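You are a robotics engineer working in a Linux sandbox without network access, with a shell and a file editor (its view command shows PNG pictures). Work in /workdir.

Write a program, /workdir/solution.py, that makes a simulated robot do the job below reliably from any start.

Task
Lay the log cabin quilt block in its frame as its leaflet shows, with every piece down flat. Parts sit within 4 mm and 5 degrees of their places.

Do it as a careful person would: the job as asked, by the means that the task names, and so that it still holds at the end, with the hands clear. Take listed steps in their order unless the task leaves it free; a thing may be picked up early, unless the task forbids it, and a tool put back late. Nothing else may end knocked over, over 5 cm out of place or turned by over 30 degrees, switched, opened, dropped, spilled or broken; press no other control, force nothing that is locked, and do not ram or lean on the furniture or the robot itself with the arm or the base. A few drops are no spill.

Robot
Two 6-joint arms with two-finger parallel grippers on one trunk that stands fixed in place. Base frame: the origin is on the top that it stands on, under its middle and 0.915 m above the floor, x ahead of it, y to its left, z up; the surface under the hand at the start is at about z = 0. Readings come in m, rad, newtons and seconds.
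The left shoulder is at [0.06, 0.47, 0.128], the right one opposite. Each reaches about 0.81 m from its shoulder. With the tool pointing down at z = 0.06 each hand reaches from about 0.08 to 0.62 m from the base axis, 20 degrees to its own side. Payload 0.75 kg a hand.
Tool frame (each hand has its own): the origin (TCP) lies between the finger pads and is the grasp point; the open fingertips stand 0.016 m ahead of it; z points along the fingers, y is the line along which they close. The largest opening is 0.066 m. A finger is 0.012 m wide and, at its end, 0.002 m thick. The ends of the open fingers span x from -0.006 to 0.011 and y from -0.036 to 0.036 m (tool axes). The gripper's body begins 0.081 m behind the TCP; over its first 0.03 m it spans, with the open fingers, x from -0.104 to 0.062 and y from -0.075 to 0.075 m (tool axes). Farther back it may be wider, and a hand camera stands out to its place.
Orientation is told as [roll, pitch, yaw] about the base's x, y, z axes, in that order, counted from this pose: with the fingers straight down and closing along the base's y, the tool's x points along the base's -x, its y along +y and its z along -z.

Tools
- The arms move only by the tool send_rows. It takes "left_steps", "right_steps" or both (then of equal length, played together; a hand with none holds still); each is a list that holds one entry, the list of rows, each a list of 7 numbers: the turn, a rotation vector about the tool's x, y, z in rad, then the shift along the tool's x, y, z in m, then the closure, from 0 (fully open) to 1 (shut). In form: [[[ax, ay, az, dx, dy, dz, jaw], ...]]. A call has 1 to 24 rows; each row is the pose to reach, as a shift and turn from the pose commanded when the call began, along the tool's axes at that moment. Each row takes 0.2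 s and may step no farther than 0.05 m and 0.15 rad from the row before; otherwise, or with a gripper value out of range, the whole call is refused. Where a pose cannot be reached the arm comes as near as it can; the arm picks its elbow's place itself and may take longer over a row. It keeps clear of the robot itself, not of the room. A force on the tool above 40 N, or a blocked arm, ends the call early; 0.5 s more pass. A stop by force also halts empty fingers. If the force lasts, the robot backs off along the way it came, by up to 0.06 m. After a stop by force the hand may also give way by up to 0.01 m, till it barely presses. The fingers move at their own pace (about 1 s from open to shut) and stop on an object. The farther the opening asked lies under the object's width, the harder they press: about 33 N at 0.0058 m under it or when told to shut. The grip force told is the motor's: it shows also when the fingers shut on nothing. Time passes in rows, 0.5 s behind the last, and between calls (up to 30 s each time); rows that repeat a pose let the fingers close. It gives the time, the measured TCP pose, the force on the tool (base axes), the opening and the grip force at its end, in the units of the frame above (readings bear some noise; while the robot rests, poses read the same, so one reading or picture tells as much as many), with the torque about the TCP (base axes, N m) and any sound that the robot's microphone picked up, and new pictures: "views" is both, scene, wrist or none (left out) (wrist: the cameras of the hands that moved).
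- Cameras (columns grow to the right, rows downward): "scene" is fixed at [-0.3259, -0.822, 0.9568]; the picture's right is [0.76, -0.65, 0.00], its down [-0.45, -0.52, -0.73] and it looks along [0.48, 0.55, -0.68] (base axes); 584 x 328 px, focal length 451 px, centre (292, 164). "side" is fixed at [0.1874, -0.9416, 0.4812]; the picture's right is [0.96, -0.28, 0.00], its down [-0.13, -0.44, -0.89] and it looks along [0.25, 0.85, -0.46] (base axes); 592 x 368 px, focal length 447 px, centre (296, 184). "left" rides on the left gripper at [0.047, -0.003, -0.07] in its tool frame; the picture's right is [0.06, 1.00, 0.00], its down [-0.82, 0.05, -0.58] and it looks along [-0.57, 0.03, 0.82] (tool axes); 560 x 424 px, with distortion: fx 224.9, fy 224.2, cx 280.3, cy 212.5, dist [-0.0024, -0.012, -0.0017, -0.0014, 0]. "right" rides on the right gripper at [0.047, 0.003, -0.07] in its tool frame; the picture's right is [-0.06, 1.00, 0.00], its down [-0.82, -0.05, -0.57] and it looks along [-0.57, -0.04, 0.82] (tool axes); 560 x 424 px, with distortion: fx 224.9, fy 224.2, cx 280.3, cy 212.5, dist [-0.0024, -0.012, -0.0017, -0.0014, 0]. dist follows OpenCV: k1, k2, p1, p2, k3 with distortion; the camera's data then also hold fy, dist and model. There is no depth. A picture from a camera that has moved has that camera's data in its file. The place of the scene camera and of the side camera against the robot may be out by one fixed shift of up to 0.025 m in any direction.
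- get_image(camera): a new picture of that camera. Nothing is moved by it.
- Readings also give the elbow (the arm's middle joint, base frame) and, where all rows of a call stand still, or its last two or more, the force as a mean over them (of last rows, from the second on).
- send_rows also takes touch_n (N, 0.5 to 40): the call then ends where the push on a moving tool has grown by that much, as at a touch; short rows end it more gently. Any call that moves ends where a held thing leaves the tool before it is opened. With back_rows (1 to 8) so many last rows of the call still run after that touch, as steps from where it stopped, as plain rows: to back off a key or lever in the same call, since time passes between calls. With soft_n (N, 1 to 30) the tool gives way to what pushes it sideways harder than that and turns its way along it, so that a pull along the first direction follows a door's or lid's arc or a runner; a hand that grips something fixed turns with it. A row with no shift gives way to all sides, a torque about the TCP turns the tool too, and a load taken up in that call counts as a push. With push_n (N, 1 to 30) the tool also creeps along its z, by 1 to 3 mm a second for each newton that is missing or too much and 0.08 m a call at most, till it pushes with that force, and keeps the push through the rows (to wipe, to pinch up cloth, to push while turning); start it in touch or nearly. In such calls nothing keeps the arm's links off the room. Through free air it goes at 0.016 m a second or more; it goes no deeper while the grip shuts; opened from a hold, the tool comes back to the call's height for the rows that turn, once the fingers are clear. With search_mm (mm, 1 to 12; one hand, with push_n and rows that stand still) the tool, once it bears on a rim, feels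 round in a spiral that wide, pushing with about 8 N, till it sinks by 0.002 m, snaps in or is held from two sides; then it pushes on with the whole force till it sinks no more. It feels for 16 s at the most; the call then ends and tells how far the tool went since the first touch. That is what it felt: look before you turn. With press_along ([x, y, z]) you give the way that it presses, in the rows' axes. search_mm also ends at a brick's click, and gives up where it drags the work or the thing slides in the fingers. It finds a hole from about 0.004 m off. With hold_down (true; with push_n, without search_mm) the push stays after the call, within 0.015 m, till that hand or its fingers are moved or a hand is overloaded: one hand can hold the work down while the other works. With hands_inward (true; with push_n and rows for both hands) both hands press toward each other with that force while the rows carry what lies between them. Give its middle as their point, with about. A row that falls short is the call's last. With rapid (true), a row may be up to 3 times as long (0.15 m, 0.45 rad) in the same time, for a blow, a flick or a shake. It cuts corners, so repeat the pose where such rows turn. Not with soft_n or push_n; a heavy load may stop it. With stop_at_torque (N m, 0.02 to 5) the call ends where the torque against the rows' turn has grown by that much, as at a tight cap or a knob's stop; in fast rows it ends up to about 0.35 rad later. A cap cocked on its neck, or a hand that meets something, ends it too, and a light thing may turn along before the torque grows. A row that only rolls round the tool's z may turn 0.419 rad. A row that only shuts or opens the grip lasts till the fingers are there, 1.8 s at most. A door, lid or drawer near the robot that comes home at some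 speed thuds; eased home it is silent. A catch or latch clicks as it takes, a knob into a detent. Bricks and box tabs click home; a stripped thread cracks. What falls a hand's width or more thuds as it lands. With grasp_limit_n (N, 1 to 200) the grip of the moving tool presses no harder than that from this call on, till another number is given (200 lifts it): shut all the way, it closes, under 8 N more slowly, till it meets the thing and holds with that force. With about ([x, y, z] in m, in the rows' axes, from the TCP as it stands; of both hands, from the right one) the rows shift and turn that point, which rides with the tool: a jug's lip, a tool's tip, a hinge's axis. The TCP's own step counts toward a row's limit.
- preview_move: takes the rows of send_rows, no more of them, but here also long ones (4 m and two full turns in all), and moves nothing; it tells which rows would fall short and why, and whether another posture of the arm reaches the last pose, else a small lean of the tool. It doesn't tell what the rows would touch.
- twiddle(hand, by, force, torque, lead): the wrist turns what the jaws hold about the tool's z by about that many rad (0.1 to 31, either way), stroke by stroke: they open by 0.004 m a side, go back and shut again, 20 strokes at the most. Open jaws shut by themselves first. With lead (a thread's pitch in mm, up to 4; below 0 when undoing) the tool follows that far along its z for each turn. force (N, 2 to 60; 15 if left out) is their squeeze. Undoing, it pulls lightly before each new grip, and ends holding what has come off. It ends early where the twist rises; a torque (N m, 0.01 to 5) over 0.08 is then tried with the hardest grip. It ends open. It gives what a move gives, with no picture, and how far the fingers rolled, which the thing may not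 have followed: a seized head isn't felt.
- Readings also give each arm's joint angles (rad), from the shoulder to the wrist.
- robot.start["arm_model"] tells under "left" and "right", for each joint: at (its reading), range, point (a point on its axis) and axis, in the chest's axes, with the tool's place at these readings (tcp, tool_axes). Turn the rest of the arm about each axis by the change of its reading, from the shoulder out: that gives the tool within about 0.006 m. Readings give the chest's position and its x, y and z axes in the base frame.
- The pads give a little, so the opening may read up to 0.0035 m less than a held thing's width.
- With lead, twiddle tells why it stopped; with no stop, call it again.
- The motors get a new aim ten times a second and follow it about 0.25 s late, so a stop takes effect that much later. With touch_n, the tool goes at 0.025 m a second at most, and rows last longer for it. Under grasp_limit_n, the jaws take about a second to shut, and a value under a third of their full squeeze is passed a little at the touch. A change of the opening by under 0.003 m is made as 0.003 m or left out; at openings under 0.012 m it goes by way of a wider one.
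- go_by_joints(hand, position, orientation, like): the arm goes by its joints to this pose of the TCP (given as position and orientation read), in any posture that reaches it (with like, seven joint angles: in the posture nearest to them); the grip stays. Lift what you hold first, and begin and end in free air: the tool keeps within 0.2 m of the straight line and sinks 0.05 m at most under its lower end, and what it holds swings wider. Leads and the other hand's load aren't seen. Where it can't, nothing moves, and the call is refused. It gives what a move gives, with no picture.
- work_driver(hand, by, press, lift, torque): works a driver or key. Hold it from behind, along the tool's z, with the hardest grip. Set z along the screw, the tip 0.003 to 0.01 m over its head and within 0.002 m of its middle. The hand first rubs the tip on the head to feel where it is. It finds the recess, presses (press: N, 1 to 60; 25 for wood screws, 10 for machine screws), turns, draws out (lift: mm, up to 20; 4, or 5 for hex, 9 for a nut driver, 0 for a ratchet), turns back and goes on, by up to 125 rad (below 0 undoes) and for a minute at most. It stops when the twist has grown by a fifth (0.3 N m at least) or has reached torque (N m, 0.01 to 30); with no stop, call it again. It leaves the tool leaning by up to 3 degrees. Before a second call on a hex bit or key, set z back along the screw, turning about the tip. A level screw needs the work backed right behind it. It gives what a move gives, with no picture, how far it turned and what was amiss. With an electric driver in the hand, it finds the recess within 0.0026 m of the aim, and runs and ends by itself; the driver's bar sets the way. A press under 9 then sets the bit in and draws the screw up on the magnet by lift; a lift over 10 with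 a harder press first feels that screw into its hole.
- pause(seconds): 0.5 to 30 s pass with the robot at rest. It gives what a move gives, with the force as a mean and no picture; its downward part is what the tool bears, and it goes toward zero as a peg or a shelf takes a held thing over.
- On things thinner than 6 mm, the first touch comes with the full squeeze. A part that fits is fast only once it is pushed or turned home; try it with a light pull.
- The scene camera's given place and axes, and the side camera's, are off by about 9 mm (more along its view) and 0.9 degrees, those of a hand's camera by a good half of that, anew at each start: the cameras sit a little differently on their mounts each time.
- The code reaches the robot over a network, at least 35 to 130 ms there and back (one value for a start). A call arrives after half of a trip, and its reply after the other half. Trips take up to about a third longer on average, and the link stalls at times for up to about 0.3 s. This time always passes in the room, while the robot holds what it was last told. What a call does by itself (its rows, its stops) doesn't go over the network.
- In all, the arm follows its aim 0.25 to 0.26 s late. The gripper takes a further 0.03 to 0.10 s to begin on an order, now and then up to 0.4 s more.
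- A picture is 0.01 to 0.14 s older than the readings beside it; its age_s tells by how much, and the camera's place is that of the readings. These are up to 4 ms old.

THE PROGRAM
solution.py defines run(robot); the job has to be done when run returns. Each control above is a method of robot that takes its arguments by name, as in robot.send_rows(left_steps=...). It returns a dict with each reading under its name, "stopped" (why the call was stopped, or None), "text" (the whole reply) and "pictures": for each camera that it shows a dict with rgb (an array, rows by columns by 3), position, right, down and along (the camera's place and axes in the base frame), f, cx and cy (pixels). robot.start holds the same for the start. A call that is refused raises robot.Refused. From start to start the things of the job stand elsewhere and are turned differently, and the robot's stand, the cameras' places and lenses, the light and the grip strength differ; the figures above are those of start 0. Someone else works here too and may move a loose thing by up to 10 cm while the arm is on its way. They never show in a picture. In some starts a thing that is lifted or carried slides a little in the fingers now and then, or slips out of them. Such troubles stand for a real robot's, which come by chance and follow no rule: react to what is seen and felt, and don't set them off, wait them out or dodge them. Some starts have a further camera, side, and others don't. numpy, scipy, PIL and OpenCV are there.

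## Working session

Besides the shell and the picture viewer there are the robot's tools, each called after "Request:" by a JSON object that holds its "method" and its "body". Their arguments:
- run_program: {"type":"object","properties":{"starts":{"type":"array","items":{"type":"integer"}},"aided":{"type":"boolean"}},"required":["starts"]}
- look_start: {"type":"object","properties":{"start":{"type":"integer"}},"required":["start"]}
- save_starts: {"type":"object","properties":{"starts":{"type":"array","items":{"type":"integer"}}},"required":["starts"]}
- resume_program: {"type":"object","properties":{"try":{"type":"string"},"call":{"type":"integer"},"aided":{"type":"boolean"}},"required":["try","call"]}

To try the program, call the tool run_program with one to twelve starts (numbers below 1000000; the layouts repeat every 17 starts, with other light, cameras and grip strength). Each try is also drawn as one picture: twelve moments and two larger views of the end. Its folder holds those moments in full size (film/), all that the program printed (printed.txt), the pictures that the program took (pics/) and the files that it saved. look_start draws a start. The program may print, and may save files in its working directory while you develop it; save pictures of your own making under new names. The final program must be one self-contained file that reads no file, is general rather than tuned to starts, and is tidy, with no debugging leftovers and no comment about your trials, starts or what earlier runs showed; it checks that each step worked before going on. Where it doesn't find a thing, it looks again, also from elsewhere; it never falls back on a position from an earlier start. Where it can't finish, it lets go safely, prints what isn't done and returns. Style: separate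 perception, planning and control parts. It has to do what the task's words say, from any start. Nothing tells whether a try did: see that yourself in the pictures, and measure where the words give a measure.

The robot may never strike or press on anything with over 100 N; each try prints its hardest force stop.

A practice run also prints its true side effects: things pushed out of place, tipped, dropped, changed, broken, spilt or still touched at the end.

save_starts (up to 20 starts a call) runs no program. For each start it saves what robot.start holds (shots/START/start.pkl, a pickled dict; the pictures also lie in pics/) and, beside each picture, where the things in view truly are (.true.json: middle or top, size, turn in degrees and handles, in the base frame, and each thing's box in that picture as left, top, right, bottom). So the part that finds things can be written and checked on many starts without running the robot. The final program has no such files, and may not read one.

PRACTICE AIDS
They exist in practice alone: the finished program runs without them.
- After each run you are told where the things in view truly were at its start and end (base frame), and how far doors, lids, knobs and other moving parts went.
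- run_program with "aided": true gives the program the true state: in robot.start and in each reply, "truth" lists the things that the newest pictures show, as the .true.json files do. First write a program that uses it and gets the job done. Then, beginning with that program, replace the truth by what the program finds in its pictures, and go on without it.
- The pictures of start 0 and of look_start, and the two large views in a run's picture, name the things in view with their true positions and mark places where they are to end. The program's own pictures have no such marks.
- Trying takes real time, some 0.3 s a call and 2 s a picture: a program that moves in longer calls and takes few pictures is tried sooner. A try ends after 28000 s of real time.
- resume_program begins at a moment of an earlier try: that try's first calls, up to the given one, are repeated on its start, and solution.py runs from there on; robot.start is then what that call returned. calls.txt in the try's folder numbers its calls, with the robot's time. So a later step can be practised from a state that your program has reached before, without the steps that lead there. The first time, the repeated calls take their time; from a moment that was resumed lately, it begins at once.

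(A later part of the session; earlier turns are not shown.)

```bash
cd /workdir && ls && wc -l src/*.py dev/*.py && cat src/1_base.py
```

```text
dev
old
pics
runs
shots
solution.py
src
start0
v
   283 src/1_base.py
   443 src/2_perception.py
   204 src/3_scene.py
   125 src/4_control.py
   367 src/5_planning.py
    28 dev/a1.py
    48 dev/a2.py
    21 dev/a3.py
    18 dev/a4.py
    27 dev/a5.py
    13 dev/a6.py
    49 dev/a7.py
    25 dev/a8.py
     8 dev/a9.py
    30 dev/b1.py
     9 dev/b10.py
    23 dev/b11.py
    10 dev/b2.py
    48 dev/b3.py
    25 dev/b4.py
    17 dev/b5.py
    49 dev/b6.py
     5 dev/b7.py
    52 dev/b8.py
     9 dev/b9.py
    26 dev/basic.py
    18 dev/c1.py
    10 dev/c2.py
     5 dev/extra.py
    96 dev/hooks.py
    24 dev/kin.py
    10 dev/leaf.py
    19 dev/lib.py
     7 dev/ov.py
    18 dev/t1.py
    18 dev/t2.py
    10 dev/t2b.py
    12 dev/t3.py
    20 dev/vis0.py
  2229 total
"""Lay the log cabin quilt block in its frame.

The file has five parts: geometry, models (of the block and of the arms), perception, control and
planning.  Lengths are in metres, angles in radians, poses are 4 x 4 matrices in the base frame.
"""
from collections import namedtuple

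import cv2
import numpy as np
from numpy.linalg import inv, norm
from scipy.ndimage import gaussian_filter1d
from scipy.spatial.transform import Rotation

MM = 1e-3
DEG = np.pi / 180


# ======================================================================================
# Geometry
# ======================================================================================

def pose(position=(0, 0, 0), rotation=None):
    result = np.eye(4)
    result[:3, 3] = position
    if rotation is not None:
        result[:3, :3] = rotation
    return result


def turn(vector):
    return Rotation.from_rotvec(vector).as_matrix()


def turn_of(rotation):
    return Rotation.from_matrix(rotation[:3, :3]).as_rotvec()


def shift(x=0.0, y=0.0, z=0.0):
    return pose((x, y, z))


def spin(x=0.0, y=0.0, z=0.0):
    return pose(rotation=turn((x, y, z)))


def twist(step):
    return pose(step[:3], turn(step[3:]))


def level(position, yaw):
    return pose(position, turn((0, 0, yaw)))


def yaw_of(placement):
    return np.arctan2(placement[1, 0], placement[0, 0])


def tilt_of(placement):
    return np.arccos(np.clip(placement[2, 2], -1, 1))


def apply(placement, points):
    return np.asarray(points) @ placement[:3, :3].T + placement[:3, 3]


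def difference(goal, now):
    """Shift and turn, in base axes, that lead from one pose to the other."""
    return np.r_[goal[:3, 3] - now[:3, 3], turn_of(goal[:3, :3] @ now[:3, :3].T)]


def displaced(placement, step):
    """The pose shifted, and turned about its own origin, in base axes."""
    return pose(placement[:3, 3] + step[:3], turn(step[3:]) @ placement[:3, :3])


def spread(across, up, tilt, yaw, along=None):
    """Six standard deviations of a pose, from millimetres and degrees."""
    return np.array([(across if along is None else along) * MM, across * MM, up * MM,
                     tilt * DEG, tilt * DEG, yaw * DEG])


def wrap(angle, period=2 * np.pi):
    return (angle + period / 2) % period - period / 2


def unit(vectors):
    return vectors / np.maximum(norm(vectors, axis=-1, keepdims=True), 1e-12)


def ramp(value, zero, one):
    return np.clip((value - zero) / (one - zero), 0, 1)


FINGERS_DOWN = pose(rotation=np.diag([-1.0, 1.0, -1.0]))


def read_tool(reply, side):
    rotation = Rotation.from_euler('xyz', reply[side + '_orientation']).as_matrix()
    return pose(reply[side + '_position'], rotation) @ FINGERS_DOWN


# ======================================================================================
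# Models
# ======================================================================================

class Mishap(Exception):
    """A step did not go as planned; it can be tried again."""


CELL = 25 * MM              # the pattern's grid
SEAM = 0.5 * MM             # a piece is this much smaller than its cells
FLOOR = 16 * MM             # height of the frame's floor
RIM_TOP = 23 * MM
RIM_SHOULDER = 21.5 * MM    # where the outline of the rounded rim shows
OPENING = 100.5 * MM        # half the width inside the rim
OUTSIDE = 118.25 * MM       # half the width of the frame
TRAY_FLOOR = 5 * MM

# The leaflet's view from above, in the order of its steps.  x and y are ranges of cells,
# x away from the robot and y to its left.
Entry = namedtuple('Entry', 'name colour x y height')
PATTERN = (
    Entry('long blue log', 'blue', (-4, 4), (3, 4), 15 * MM),
    Entry('short blue log', 'blue', (-4, -3), (-4, 3), 15 * MM),
    Entry('long pink log', 'pink', (-3, 4), (-4, -3), 15 * MM),
    Entry('short pink log', 'pink', (3, 4), (-3, 3), 15 * MM),
    Entry('long purple log', 'purple', (-3, 3), (2, 3), 23 * MM),
    Entry('short purple log', 'purple', (-3, -2), (-3, 2), 23 * MM),
    Entry('long yellow log', 'yellow', (-2, 3), (-3, -2), 23 * MM),
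    Entry('short yellow log', 'yellow', (2, 3), (-2, 2), 23 * MM),
    Entry('long green log', 'green', (-2, 2), (1, 2), 31 * MM),
    Entry('short green log', 'green', (-2, -1), (-2, 1), 31 * MM),
    Entry('long cream log', 'cream', (-1, 2), (-2, -1), 31 * MM),
    Entry('short cream log', 'cream', (1, 2), (-1, 1), 31 * MM),
    Entry('red hearth square', 'red', (-1, 1), (-1, 1), 39 * MM),
)

Box = namedtuple('Box', 'centre half material')


class Body:
    """A rigid thing, made of boxes.  Its pose is None while it is not known."""

    UNKNOWNS = 6
    pose = None

    @property
    def estimate(self):
        return self.pose

    def adjust(self, estimate, step):
        self.pose = displaced(estimate, step)


class Frame(Body):
    """A wooden slab with four rim bars.  Its origin is on the table, under its middle."""

    name = 'frame'
    on_frame = True

    def __init__(self):
        self.boxes = [Box(np.array([0, 0, FLOOR / 2]), np.array([OUTSIDE, OUTSIDE, FLOOR / 2]), 'wood')]
        width = 8.75 * MM
        middle = OUTSIDE - width
        for quarter in range(4):
            rotation = turn((0, 0, quarter * np.pi / 2))
            self.boxes.append(Box(rotation @ (middle, width, (FLOOR + RIM_SHOULDER) / 2),
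                                  abs(rotation @ (width, middle, (RIM_SHOULDER - FLOOR) / 2)), 'rim'))


class Piece(Body):
    """A log or the hearth.  Its origin is its middle, x runs along it and z is up."""

    def __init__(self, entry):
        self.entry, self.name, self.colour = entry, entry.name, entry.colour
        cells = np.array([np.ptp(entry.x), np.ptp(entry.y)])
        self.size = np.array([cells.max() * CELL - SEAM, cells.min() * CELL - SEAM, entry.height])
        self.place = level((np.mean(entry.x) * CELL, np.mean(entry.y) * CELL, FLOOR + entry.height / 2),
                           0.0 if cells[0] >= cells[1] else np.pi / 2)
        self.boxes = [Box(np.zeros(3), self.size / 2, self.colour)]
        self.on_frame = False       # it rests on the frame and moves with it
        self.laid = False

    def corners(self):
        return apply(self.pose, (np.indices((2, 2, 2)).reshape(3, -1).T - 0.5) * self.size)

    def freedom(self, along, across, up, tilt):
        """A spread, from how many millimetres the middle may shift and the ends may rise."""
        half = self.size[0] / 2
        return np.array([along, across, up, tilt / max(half, 0.05), tilt / half, across / half]) * MM


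class Chain:
    """The kinematics of one arm, from the robot's own model."""

    JOINTS = [0, 1, 3, 4, 5, 6]
    STRAIGHTEST_ELBOW = 0.5

    def __init__(self, start, side):
        model, chest = start['arm_model'][side], np.asarray(start['chest position'])
        self.side = side
        self.rest = np.array(model['at'])[self.JOINTS]
        self.points = np.array(model['point'])[self.JOINTS] + chest
        self.axes = unit(np.array(model['axis'])[self.JOINTS])
        self.tool = pose(model['tcp'] + chest, Rotation.from_matrix(np.transpose(model['tool_axes'])).as_matrix())
        self.shoulder = self.points[1]
        self.wrist = apply(inv(self.tool), self.points[4])
        stretched = self.rest.copy()
        stretched[2] = self.STRAIGHTEST_ELBOW
        self.span = norm(apply(self.forward(stretched)[0], self.wrist) - self.shoulder)

    def forward(self, angles):
        """The tool's pose and its Jacobian."""
        motion, points, axes = np.eye(4), [], []
        for point, axis, rotation in zip(self.points, self.axes, turn(self.axes * (angles - self.rest)[:, None])):
            points.append(apply(motion, point))
            axes.append(motion[:3, :3] @ axis)
            motion = motion @ pose(point - rotation @ point, rotation)
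        tool = motion @ self.tool
        return tool, np.hstack([np.cross(axes, tool[:3, 3] - points), axes]).T

    def inverse(self, goal, angles):
        for _ in range(30):
            tool, jacobian = self.forward(angles)
            error = difference(goal, tool)
            if abs(error).max() < 1e-6:
                return angles
            step = np.linalg.solve(jacobian.T @ jacobian + 1e-6 * np.eye(6), jacobian.T @ error)
            angles = angles + step / max(1, abs(step).max() / 0.2)
        raise Mishap('a pose is out of reach')

    def angles_in(self, reply):
        """The joint angles that give the pose read, which is finer than the angles read."""
        return self.inverse(read_tool(reply, self.side), np.array(reply[self.side + '_joint angles'])[self.JOINTS])

    def reaches(self, tool):
        return norm(apply(tool, self.wrist) - self.shoulder) <= self.span

    def drawn_in(self, tool):
        """The pose, moved level toward the shoulder if it is beyond reach."""
        out = apply(tool, self.wrist) - self.shoulder
        excess = norm(out[:2]) - np.sqrt(max(self.span ** 2 - out[2] ** 2, 0.01))
        return shift(*-unit(out[:2]) * max(excess, 0)) @ tool


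class Calibration:
    """Where the middle between an arm's fingers truly is, for the angles that its motors read.

    The unknowns are the errors of the arm's foot, of its joints' zeros and of the hand, and a
    remainder that holds only nearby.
    """

    UNKNOWNS = 24
    FOOT, ZEROS, HAND, REMAINDER = (slice(first, first + 6) for first in range(0, UNKNOWNS, 6))
    SPREAD = np.r_[spread(3, 5, 0.4, 0), np.array([0.6, 0.6, 0.6, 2.6, 1.7, 2.6]) * DEG,
                   spread(0.5, 2, 0.25, 0), spread(0.4, 0.4, 0.12, 0.1)]
    PADS = shift(x=3.5 * MM)        # their middle lies off the axis of the last joint

    def __init__(self, chain):
        self.chain, self.estimate = chain, np.zeros(self.UNKNOWNS)

    def adjust(self, estimate, step):
        self.estimate = estimate + step

    def _ends(self, estimate):
        foot = pose(self.chain.shoulder) @ twist(estimate[self.FOOT]) @ pose(-self.chain.shoulder)
        return foot, self.PADS @ twist(estimate[self.HAND]) @ twist(estimate[self.REMAINDER])

    def _tool(self, angles, estimate):
        foot, hand = self._ends(estimate)
        return foot @ self.chain.forward(angles + estimate[self.ZEROS])[0] @ hand

    def tool(self, angles):
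        return self._tool(angles, self.estimate)

    def angles_for(self, tool, near):
        (foot, hand), zeros = self._ends(self.estimate), self.estimate[self.ZEROS]
        return self.chain.inverse(inv(foot) @ tool @ inv(hand), near + zeros) - zeros

    def jacobian(self, angles):
        tool = self.tool(angles)
        return np.transpose([difference(self._tool(angles, self.estimate + step), tool) / 1e-5
                             for step in 1e-5 * np.eye(self.UNKNOWNS)])
```

```bash
cd /workdir && cat src/2_perception.py
```

```text
# ======================================================================================
# Perception
# ======================================================================================

# Per material its shades, lit and shaded: hue and its tolerance in degrees, then the ranges of
# saturation and of brightness, where the table's white has brightness 1.
SHADES = {
    'blue': [(222, 12, 0.25, 1.0, 0.12, 2.0)],
    'purple': [(266, 14, 0.20, 1.0, 0.12, 2.0)],
    'green': [(125, 22, 0.18, 1.0, 0.12, 2.0)],
    'red': [(358, 7, 0.42, 1.0, 0.15, 2.0)],
    'yellow': [(53, 6, 0.24, 1.0, 0.70, 2.0), (43, 7, 0.50, 1.0, 0.30, 2.0)],
    'pink': [(322, 20, 0.06, 0.35, 0.85, 2.0), (338, 10, 0.20, 0.48, 0.30, 1.0)],
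    'cream': [(52, 28, 0.025, 0.11, 1.00, 2.0), (38, 10, 0.10, 0.30, 0.50, 0.92)],
    'rim': [(0, 24, 0.06, 0.42, 0.15, 0.78)],
    'wood': [(40, 12, 0.12, 0.55, 0.65, 2.0)],
}
MATERIALS = list(SHADES)

# The outline of the finger on the tool's +y side as its camera sees it, y counted from the pad:
# along the inner back edge to the tip, then up the outer front edge and out along its carriage.
FINGERTIP = 16 * MM
FINGER_OUTLINE = np.array([(-21.6, 4.7, -30), (-4.75, 0, 16), (4.75, 0, 16), (4.75, 3.1, 16),
                           (10.4, 15.1, -12), (13.0, 20.5, -24), (14.5, 70, -24)]) * MM

PROFILE_STEP = 0.5          # pixels between the samples across an edge


def table_white(rgb):
    """The colour of the table: the median of the bright pixels that have hardly any hue."""
    pixels = rgb.reshape(-1, 3).astype(np.float32)
    most, least = pixels.max(1), pixels.min(1)
    pale = (most - least < 0.14 * most) & (most < 253)
    pale &= least > 0.8 * np.percentile(least[pale], 90)
    return np.median(pixels[pale], axis=0)


def finger_outlines(opening):
    outline = FINGER_OUTLINE + (0, opening / 2, 0)
    return outline, outline * (1, -1, 1)


class Picture:
    """A hand camera's picture, freed of lens distortion, with the pose that it was taken from."""

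    def __init__(self, data, white, calibration, angles, mount):
        self.calibration, self.angles, self.mount = calibration, angles, mount
        self.place()
        self.focal = np.array([data['f'], data.get('fy', data['f'])])
        self.centre = np.array([data['cx'], data['cy']])
        lens = np.array([[self.focal[0], 0, self.centre[0]], [0, self.focal[1], self.centre[1]], [0, 0, 1]])
        self.extent = np.array(data['rgb'].shape[1::-1])
        maps = cv2.initUndistortRectifyMap(lens, np.asarray(data.get('dist', np.zeros(5)), float), None, lens,
                                           tuple(map(int, self.extent)), cv2.CV_32FC1)
        self.rgb = cv2.remap(data['rgb'].astype(np.float32), *maps, cv2.INTER_CUBIC,
                             borderMode=cv2.BORDER_REPLICATE)
        self.clear = np.zeros(self.rgb.shape[:2], np.float32)       # 1 where the room can be seen
        self.clear[3:-3, 3:-3] = 1
        self._hsv = cv2.cvtColor(np.maximum(cv2.GaussianBlur(self.rgb, (0, 0), 0.8), 1) / white,
                                 cv2.COLOR_RGB2HSV)
        self._likeness = {}

    def place(self):
        """Brings the poses up to date with the arm's calibration."""
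        self.tool = self.calibration.tool(self.angles)
        self.camera = self.tool @ self.mount

    def _hide(self, corners, margin):
        polygon = np.int32(corners.round())
        cv2.fillPoly(self.clear, [polygon], 0)
        cv2.polylines(self.clear, [polygon], True, 0, 2 * margin + 1)

    def hide_fingers(self, opening):
        for outline in finger_outlines(opening):
            corners = self.pixels(apply(inv(self.mount), outline))
            back = corners[1] + 1000 * unit(corners[0] - corners[1])
            out = corners[-2] + 1000 * unit(corners[-1] - corners[-2])
            self._hide(np.vstack([back, corners[1:-1], out]), 4)

    def hide_piece(self, piece):
        self._hide(cv2.convexHull(np.float32(self.project(piece.corners()))), 3)

    def pixels(self, in_camera):
        return in_camera[..., :2] / np.maximum(in_camera[..., 2:], 1e-3) * self.focal + self.centre

    def project(self, points):
        return self.pixels(apply(inv(self.camera), points))

    def rays(self, pixels):
        flat = (pixels - self.centre) / self.focal
        return np.concatenate([flat, np.ones_like(flat[..., :1])], -1) @ self.camera[:3, :3].T

    def likeness(self, material):
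        """Per pixel, from 0 to 1, how well its colour suits the material."""
        if material not in self._likeness:
            hue, saturation, value = cv2.split(self._hsv)
            self._likeness[material] = np.max([
                ramp(abs(wrap(hue - middle, 360)), 1.5 * tolerance, 0.8 * tolerance)
                * ramp(saturation, 0.7 * pale, 1.2 * pale) * ramp(saturation, 1.25 * strong, 0.9 * strong)
                * ramp(value, dark - 0.07, dark + 0.05) * ramp(value, bright + 0.08, bright - 0.04)
                for middle, tolerance, pale, strong, dark, bright in SHADES[material]], axis=0).astype(np.float32)
        return self._likeness[material]


def sample(image, pixels):
    """Values of the image at an array of pixels; 0 outside it."""
    if not pixels.size:
        return np.zeros(pixels.shape[:-1] + image.shape[2:], np.float32)
    grid = np.clip(pixels, -9, 9999).astype(np.float32).reshape(len(pixels), -1, 2)
    return cv2.remap(image, grid, None, cv2.INTER_LINEAR).reshape(pixels.shape[:-1] + image.shape[2:])


def face_label(body_index, material, axis, sign):
    return (body_index * len(MATERIALS) + MATERIALS.index(material)) * 6 + 2 * axis + (sign > 0)


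def faces_seen(picture, bodies, pixels):
    """The label of the modelled face that each pixel shows, -1 for none."""
    rays = picture.rays(pixels).reshape(-1, 3)
    labels, nearest = np.full(len(rays), -1), np.full(len(rays), np.inf)
    for index, body in enumerate(bodies):
        origin = apply(inv(body.pose), picture.camera[:3, 3])
        slope = 1 / ((rays @ body.pose[:3, :3]).T + 1e-12)
        for box in body.boxes:
            middle, reach = (box.centre - origin)[:, None] * slope, box.half[:, None] * abs(slope)
            entries = middle - reach
            enter = entries.max(0)
            hit = np.flatnonzero((enter < (middle + reach).min(0)) & (enter > 0) & (enter < nearest))
            axis = entries[:, hit].argmax(0)
            labels[hit] = face_label(index, box.material, axis, -slope[axis, hit])
            nearest[hit] = enter[hit]
    return labels.reshape(pixels.shape[:-1])


def box_edges(box):
    """Per edge its middle, its half as a vector, and its two faces as (axis, sign), the top first."""
    for along, first, second in ((0, 2, 1), (1, 2, 0), (2, 0, 1)):
        for one in (1, -1):
            for other in (1, -1):
                middle = np.zeros(3)
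                middle[[first, second]] = one * box.half[first], other * box.half[second]
                yield box.centre + middle, np.eye(3)[along] * box.half[along], ((first, one), (second, other))


class Edges:
    """Points on the model edges that the picture should show, and the search across them."""

    SPACING = 3 * MM

    def __init__(self, picture, bodies, measured):
        self.picture, self.bodies = picture, bodies
        rows = []
        for index, body in enumerate(bodies):
            if body in measured:
                rows += self._facing_edges(index, body, len(rows))
        table = np.vstack(rows) if rows else np.zeros((0, 15))
        in_camera = apply(inv(picture.camera), table[:, :3])
        table = table[(in_camera[:, 2] > 0.02) & (sample(picture.clear, picture.pixels(in_camera)) > 0.99)]
        pixel = picture.project(table[:, :3])
        along = picture.project(table[:, :3] + table[:, 3:6]) - pixel
        normal = unit(along[:, ::-1] * (1, -1))
        inward = picture.project(table[:, :3] + table[:, 6:9]) - pixel
        normal *= np.where((normal * inward).sum(1) > 0, -1, 1)[:, None]
        around = faces_seen(picture, bodies, pixel[:, None] + normal[:, None] * np.c_[[-3, -0.6, 0.6, 3]])
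        looks = np.where(around < 0, -1, around % (6 * len(MATERIALS)))     # faces that look alike show no edge
        materials = np.where(around < 0, -1, looks // 6)
        rounded = (materials[:, 1:3] == MATERIALS.index('rim')).all(1)      # nor do the faces of the rim
        seen = (around[:, 1] == table[:, 9]) & (looks[:, 1] != looks[:, 2]) & ~rounded
        table, around = table[seen], around[seen]
        self.point, self.pixel, self.normal = table[:, :3], pixel[seen], normal[seen]
        self.owner, self.edge, self.of_top, self.of_end, self.crease = table[:, 10:15].astype(int).T
        self.length = np.minimum(norm(along[seen], axis=1), 8)
        self.edge_length = np.bincount(self.edge, self.length)[self.edge]
        self.alone = (around[:, 0] == around[:, 1]) & (around[:, 2] == around[:, 3])
        self.inside, self.outside = materials[seen, 1], materials[seen, 3]

    def _facing_edges(self, index, body, number):
        eye, rotation, rows = apply(inv(body.pose), self.picture.camera[:3, 3]), body.pose[:3, :3], []
        for box in body.boxes:
            for middle, half, faces in box_edges(box):
                facing = [face for face in faces if (eye - middle)[face[0]] * face[1] > 0]
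                in_shadow = box.material == 'wood' and faces[0] == (2, -1)
                if not facing or in_shadow or norm(half) < 4 * MM:
                    continue
                face = facing[0]
                other = faces[1] if face == faces[0] else faces[0]
                count = max(3, int(2 * norm(half) / self.SPACING))
                points = middle + np.outer((np.arange(count) + 1) * 2 / (count + 1) - 1, half)
                facts = np.r_[rotation @ half * 2 / (count + 1), -other[1] * MM * rotation[:, other[0]],
                              face_label(index, box.material, *face), index, number + len(rows),
                              faces[0] == (2, 1), half[0] == 0, len(facing) == 2]
                rows.append(np.c_[apply(body.pose, points), np.tile(facts, (count, 1))])
        return rows

    def _across(self, image, reach):
        steps = np.arange(-reach, reach + 0.01, PROFILE_STEP)
        line = self.pixel[:, None] + self.normal[:, None] * steps[:, None]
        along = self.normal[:, None, ::-1] * (1, -1)
        return np.mean([sample(image, line + along * offset) for offset in (-1.5, 0, 1.5)], axis=0)

    def _slopes(self, reach):
        """The change of colour over two pixels at each step across the edges."""
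        colours = self._across(self.picture.rgb, reach + 1)
        clear = self._across(self.picture.clear, reach + 1) > 0.99
        return (colours[:, 4:] - colours[:, :-4]) * (clear[:, 4:] & clear[:, :-4])[..., None]

    def evidence(self, reach):
        """How well each step across each edge suits that edge, by contrast and by colour."""
        slopes = self._slopes(reach)
        strength = norm(slopes, axis=2)
        score = 0.5 * strength / (strength + 20)
        darkening = -slopes.mean(2)
        score += 0.4 * (self.crease & self.of_top)[:, None] * darkening / (abs(darkening) + 15)
        boundary = self.inside != self.outside
        for material in np.unique(np.r_[self.inside, self.outside]):
            if material >= 0:
                likeness = self._across(self.picture.likeness(MATERIALS[material]), reach + 2)
                fall = likeness[:, :-8] - likeness[:, 8:]
                sense = 0.6 * (self.inside == material) - 0.3 * (self.outside == material)
                score += (boundary * sense)[:, None] * fall
        clear = self._across(self.picture.clear, reach) > 0.99
        return np.where(clear, score, 0.15)

    def offsets(self, reach):
        """Where, in pixels, the picture's edge lies across each point, and how strong it is."""
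        strength = norm(self._slopes(reach + 1), axis=2)
        steps = np.arange(-reach, reach + 0.01, PROFILE_STEP)
        inner = strength[:, 2:-2]
        peaks = (inner >= strength[:, 1:-3]) & (inner >= strength[:, 3:-1])
        best = (peaks * inner / (1 + (steps / reach) ** 2)).argmax(1)
        rows = np.arange(len(best))
        before, peak, after = (strength[rows, best + 2 + step] for step in (-2, 0, 2))
        fraction = np.clip((after - before) / (2 * np.maximum(2 * peak - before - after, 1e-3)), -0.5, 0.5)
        return steps[best] + fraction, peak * peaks[rows, best]

    def jacobian(self, measured):
        """Pixels across each edge per shift and turn of the tool, then of each measured body."""
        camera = self.picture.camera
        seen = apply(inv(camera), self.point)
        scaled = self.normal * self.picture.focal / seen[:, 2:]
        push = np.c_[scaled, -(scaled * seen[:, :2]).sum(1) / seen[:, 2]] @ camera[:3, :3].T

        def about(placement):
            return np.c_[push, np.cross(self.point - placement[:3, 3], push)]

        return np.hstack([-about(self.picture.tool)] +
                         [about(body.pose) * (self.owner == self.bodies.index(body))[:, None] for body in measured])


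def best_step(evidence, weights, jacobian, offset):
    """The step, in spreads, that brings the most evidence onto the edges: a cross-entropy search.
    offset is how many spreads the pose already lies from the expected one."""
    random = np.random.default_rng(0)
    middle = evidence.shape[1] // 2
    rows = np.arange(len(evidence)) * evidence.shape[1]
    mean, covariance = np.zeros(len(offset)), np.eye(len(offset)) * 1.5
    best = mean
    for blur in (5, 4, 3, 2, 1.5, 1):
        smooth = gaussian_filter1d(evidence, blur, axis=1)
        smooth[:, [0, -1]] = 0
        steps = random.multivariate_normal(mean, covariance + 1e-6 * np.eye(len(mean)), 1200)
        steps[0], steps[1] = 0, best
        columns = np.clip(steps @ jacobian.T / PROFILE_STEP + middle + 0.5, 0, 2 * middle).astype(int)
        merit = 80 * smooth.ravel()[columns + rows] @ weights / weights.sum() - 0.5 * ((steps + offset) ** 2).sum(1)
        elite = steps[np.argsort(-merit)[:50]]
        best, mean, covariance = elite[0], elite.mean(0), 1.5 * np.atleast_2d(np.cov(elite.T))
    return best


class Support(namedtuple('Support', 'length edges ends colour')):
    def confirms(self, ends=0, share=0.65):
        """The picture shows the body there, with at least so many ends and that share of its edges."""
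        return (self.length > 60 and self.edges > share and self.colour > share - 0.1
                and len(self.ends) >= ends and all(end > 0.35 for end in self.ends))


class Belief:
    """The covariance of the errors of some things' estimates, as a Kalman filter keeps it."""

    def __init__(self, things):
        ends = np.cumsum([thing.UNKNOWNS for thing in things])
        self.slots = {thing: slice(end - thing.UNKNOWNS, end) for thing, end in zip(things, ends)}
        self.covariance = np.zeros((ends[-1], ends[-1]))

    def fade(self, thing, kept):
        """Keeps only this share of each of the thing's errors."""
        shares = np.ones(len(self.covariance))
        shares[self.slots[thing]] = kept
        self.covariance *= np.outer(shares, shares)

    def loosen(self, effects):
        """Adds independent errors; effects tells per thing how each of them moves its unknowns."""
        root = np.zeros((len(self.covariance), next(iter(effects.values())).shape[1]))
        for thing, effect in effects.items():
            root[self.slots[thing]] = effect
        self.covariance += root @ root.T

    def unsettle(self, body, own, riders=()):
        """The body may have moved by a spread in its own axes, and the riders along with it."""
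        motion = np.kron(np.eye(2), body.pose[:3, :3]) * own
        self.loosen({each: np.r_[motion[:3] + np.cross(motion[3:].T, each.pose[:3, 3] - body.pose[:3, 3]).T,
                                 motion[3:]] for each in (body, *riders)})

    def put(self, body, placement, own):
        body.pose = placement
        self.fade(body, 0)
        self.unsettle(body, own)
        return self


class Fit:
    """Changes the estimates, as far as the belief allows, until the edges of the measured bodies
    lie on the picture's.  Its own unknowns are independent and counted in standard deviations."""

    FAINTEST_EDGE = 9

    def __init__(self, belief, picture, bodies, measured):
        self.belief, self.picture, self.bodies, self.measured = belief, picture, list(bodies), measured
        effect = np.zeros((1 + len(measured), 6, len(belief.covariance)))
        if picture.calibration in belief.slots:
            effect[0, :, belief.slots[picture.calibration]] = picture.calibration.jacobian(picture.angles)
        for rows, body in zip(effect[1:], measured):
            rows[:, belief.slots[body]] = np.eye(6)
        effect = np.vstack(effect)
        variances, axes = np.linalg.eigh(effect @ belief.covariance @ effect.T)
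        deviations, axes = np.sqrt(variances[variances > 1e-12]), axes[:, variances > 1e-12]
        self.root, self.gain = axes * deviations, belief.covariance @ effect.T @ axes / deviations
        self.first = {thing: thing.estimate for thing in belief.slots if thing.estimate is not None}
        self.moved, self.information = np.zeros(len(deviations)), np.eye(len(deviations))

    def _move(self, step):
        self.moved = self.moved + step
        changes = self.gain @ self.moved
        for thing, estimate in self.first.items():
            thing.adjust(estimate, changes[self.belief.slots[thing]])
        self.picture.place()

    def conclude(self, confirmed):
        """Adds what the picture told to the belief if it is confirmed, and else takes it all back."""
        if confirmed:
            self.belief.covariance -= self.gain @ (np.eye(len(self.moved)) - inv(self.information)) @ self.gain.T
        else:
            self._move(-self.moved)
        return confirmed

    def search(self, *bodies):
        """Coarse alignment of bodies that move as one, as far across the picture as they may be off."""
        for share, farthest in ((1, 35), (0.4, 12)):
            edges = Edges(self.picture, self.bodies, bodies)
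            if len(edges.point) < 8:
                break
            some = slice(None, None, 1 + len(edges.point) // 400)
            jacobian = edges.jacobian(self.measured)[some] @ self.root
            reach = int(min(farthest, share * (4 * np.percentile(norm(jacobian, axis=1), 90) + 3)))
            if reach > 4:
                weights = (edges.length / np.sqrt(edges.edge_length + 10))[some]
                ways = np.linalg.svd(jacobian * np.sqrt(weights)[:, None], full_matrices=False)[2][:6]
                self._move(best_step(edges.evidence(reach)[some], weights, jacobian @ ways.T, ways @ self.moved) @ ways)
        return self

    def refine(self):
        """Fine alignment of all together, by robust least squares."""
        for reach in (3, 2, 1.5):
            edges = Edges(self.picture, self.bodies, self.measured)
            if not len(edges.point):
                break
            offsets, strength = edges.offsets(reach)
            jacobian = edges.jacobian(self.measured)
            shared = 0.12 ** 2 + (0.12 * MM * norm(jacobian[:, :3], axis=1)) ** 2     # by a whole edge
            trust = edges.length / (5 * 0.4 ** 2 + edges.edge_length * shared)
            trust *= ramp(strength, self.FAINTEST_EDGE - 3, 25) * np.where(edges.alone, 1, 0.1)
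            jacobian, step = jacobian @ self.root, np.zeros(len(self.moved))
            for scale in np.array([1, 0.6, 0.4, 0.3]) * reach:
                weights = trust / (1 + ((offsets - jacobian @ step) / scale) ** 2) ** 2
                self.information = jacobian.T @ (jacobian * weights[:, None]) + np.eye(len(step))
                step = np.linalg.solve(self.information, jacobian.T @ (weights * offsets) - self.moved)
            self._move(step)
        return self

    def support(self, *bodies):
        """How far the picture bears the bodies out: the length of their edges in view, the share
        of it that is found, that share at each end in view, and the share of the right colour."""
        edges = Edges(self.picture, self.bodies, bodies)
        if len(edges.point) < 8:
            return Support(0, 0, [], 0)
        offsets, strength = edges.offsets(2)
        found = (abs(offsets) < np.where(edges.alone, 1.0, 2.0)) & (strength > self.FAINTEST_EDGE)
        across = edges.normal[:, None] * np.c_[[2.5, 4, 5.5]]
        inside, outside = edges.pixel[:, None] - across, edges.pixel[:, None] + across
        colour = np.zeros(len(found))
        for material in np.unique(edges.inside):
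            mine = edges.inside == material
            colour[mine] = sample(self.picture.likeness(MATERIALS[material]), inside[mine]).max(1)
        ends = []
        for edge in np.unique(edges.edge[(edges.of_top & edges.of_end) > 0]):
            mine = edges.edge == edge
            if mine.sum() >= 4:
                within, beyond = (np.median(sample(self.picture.rgb, side[mine]), axis=(0, 1))
                                  for side in (inside, outside))
                ends.append(found[mine].mean() * colour[mine].mean() * ramp(norm(within - beyond), 8, 18))
        return Support(edges.length.sum(), np.average(found, weights=edges.length), ends,
                       np.average(colour, weights=edges.length))


def calibrate_mount(pictures, nominal):
    """The camera's true pose in the tool frame, from the outline of the fingers in pictures that
    are given as (picture, opening).  Returns it with the share of the outline that was found."""
    limits = spread(5, 5, 0.5, 0.5)
    views = []
    for picture, opening in pictures:
        points, tangents = [], []
        for outline, sense in zip(finger_outlines(opening), (1, -1)):
            for corner, count in ((0, 24), (1, 6), (3, 24)):
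                side = outline[corner + 1] - outline[corner]
                points.append(outline[corner] + np.outer((np.arange(count) + 1) / (count + 1), side))
                tangents.append(np.tile(unit(side) * sense * MM, (count, 1)))
        views.append((picture, picture.rgb.max(2), np.vstack(points), np.vstack(tangents)))

    def outline_in(picture, points, tangents, steps):
        mounts = nominal[:3, :3] @ Rotation.from_rotvec(steps[:, 3:] * limits[3:]).as_matrix()
        eyes = nominal[:3, 3] + steps[:, :3] * limits[:3]
        pixel, ahead = (picture.pixels((place - eyes[:, None]) @ mounts) for place in (points, points + tangents))
        return pixel, unit((ahead - pixel)[..., ::-1] * (1, -1))

    def contrast(steps, blur):
        shares = []
        for picture, brightness, points, tangents in views:
            smooth = cv2.GaussianBlur(brightness, (0, 0), blur)
            pixel, normal = outline_in(picture, points, tangents, steps)
            inside, outside = (sample(smooth, pixel + normal * sense * max(blur, 0.8)) for sense in (-1, 1))
            shares.append((outside - inside) / (abs(outside - inside) + 60))
        return np.hstack(shares)

    random = np.random.default_rng(0)
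    mean, covariance = np.zeros(6), np.eye(6) * 1.5
    for blur in (8, 6, 4, 3, 2, 1.5, 1, 0.7, 0.5, 0.5, 0.5, 0.5):
        steps = random.multivariate_normal(mean, covariance, 1000)
        elite = steps[np.argsort(0.5 * (steps ** 2).sum(1) - 300 * contrast(steps, blur).mean(1))[:60]]
        mean, covariance = elite.mean(0), 2 * np.cov(elite.T)
    mount = pose(nominal[:3, 3] + mean[:3] * limits[:3], nominal[:3, :3] @ turn(mean[3:] * limits[3:]))
    return mount, (contrast(mean[None], 0.5) > 0.2).mean()
```

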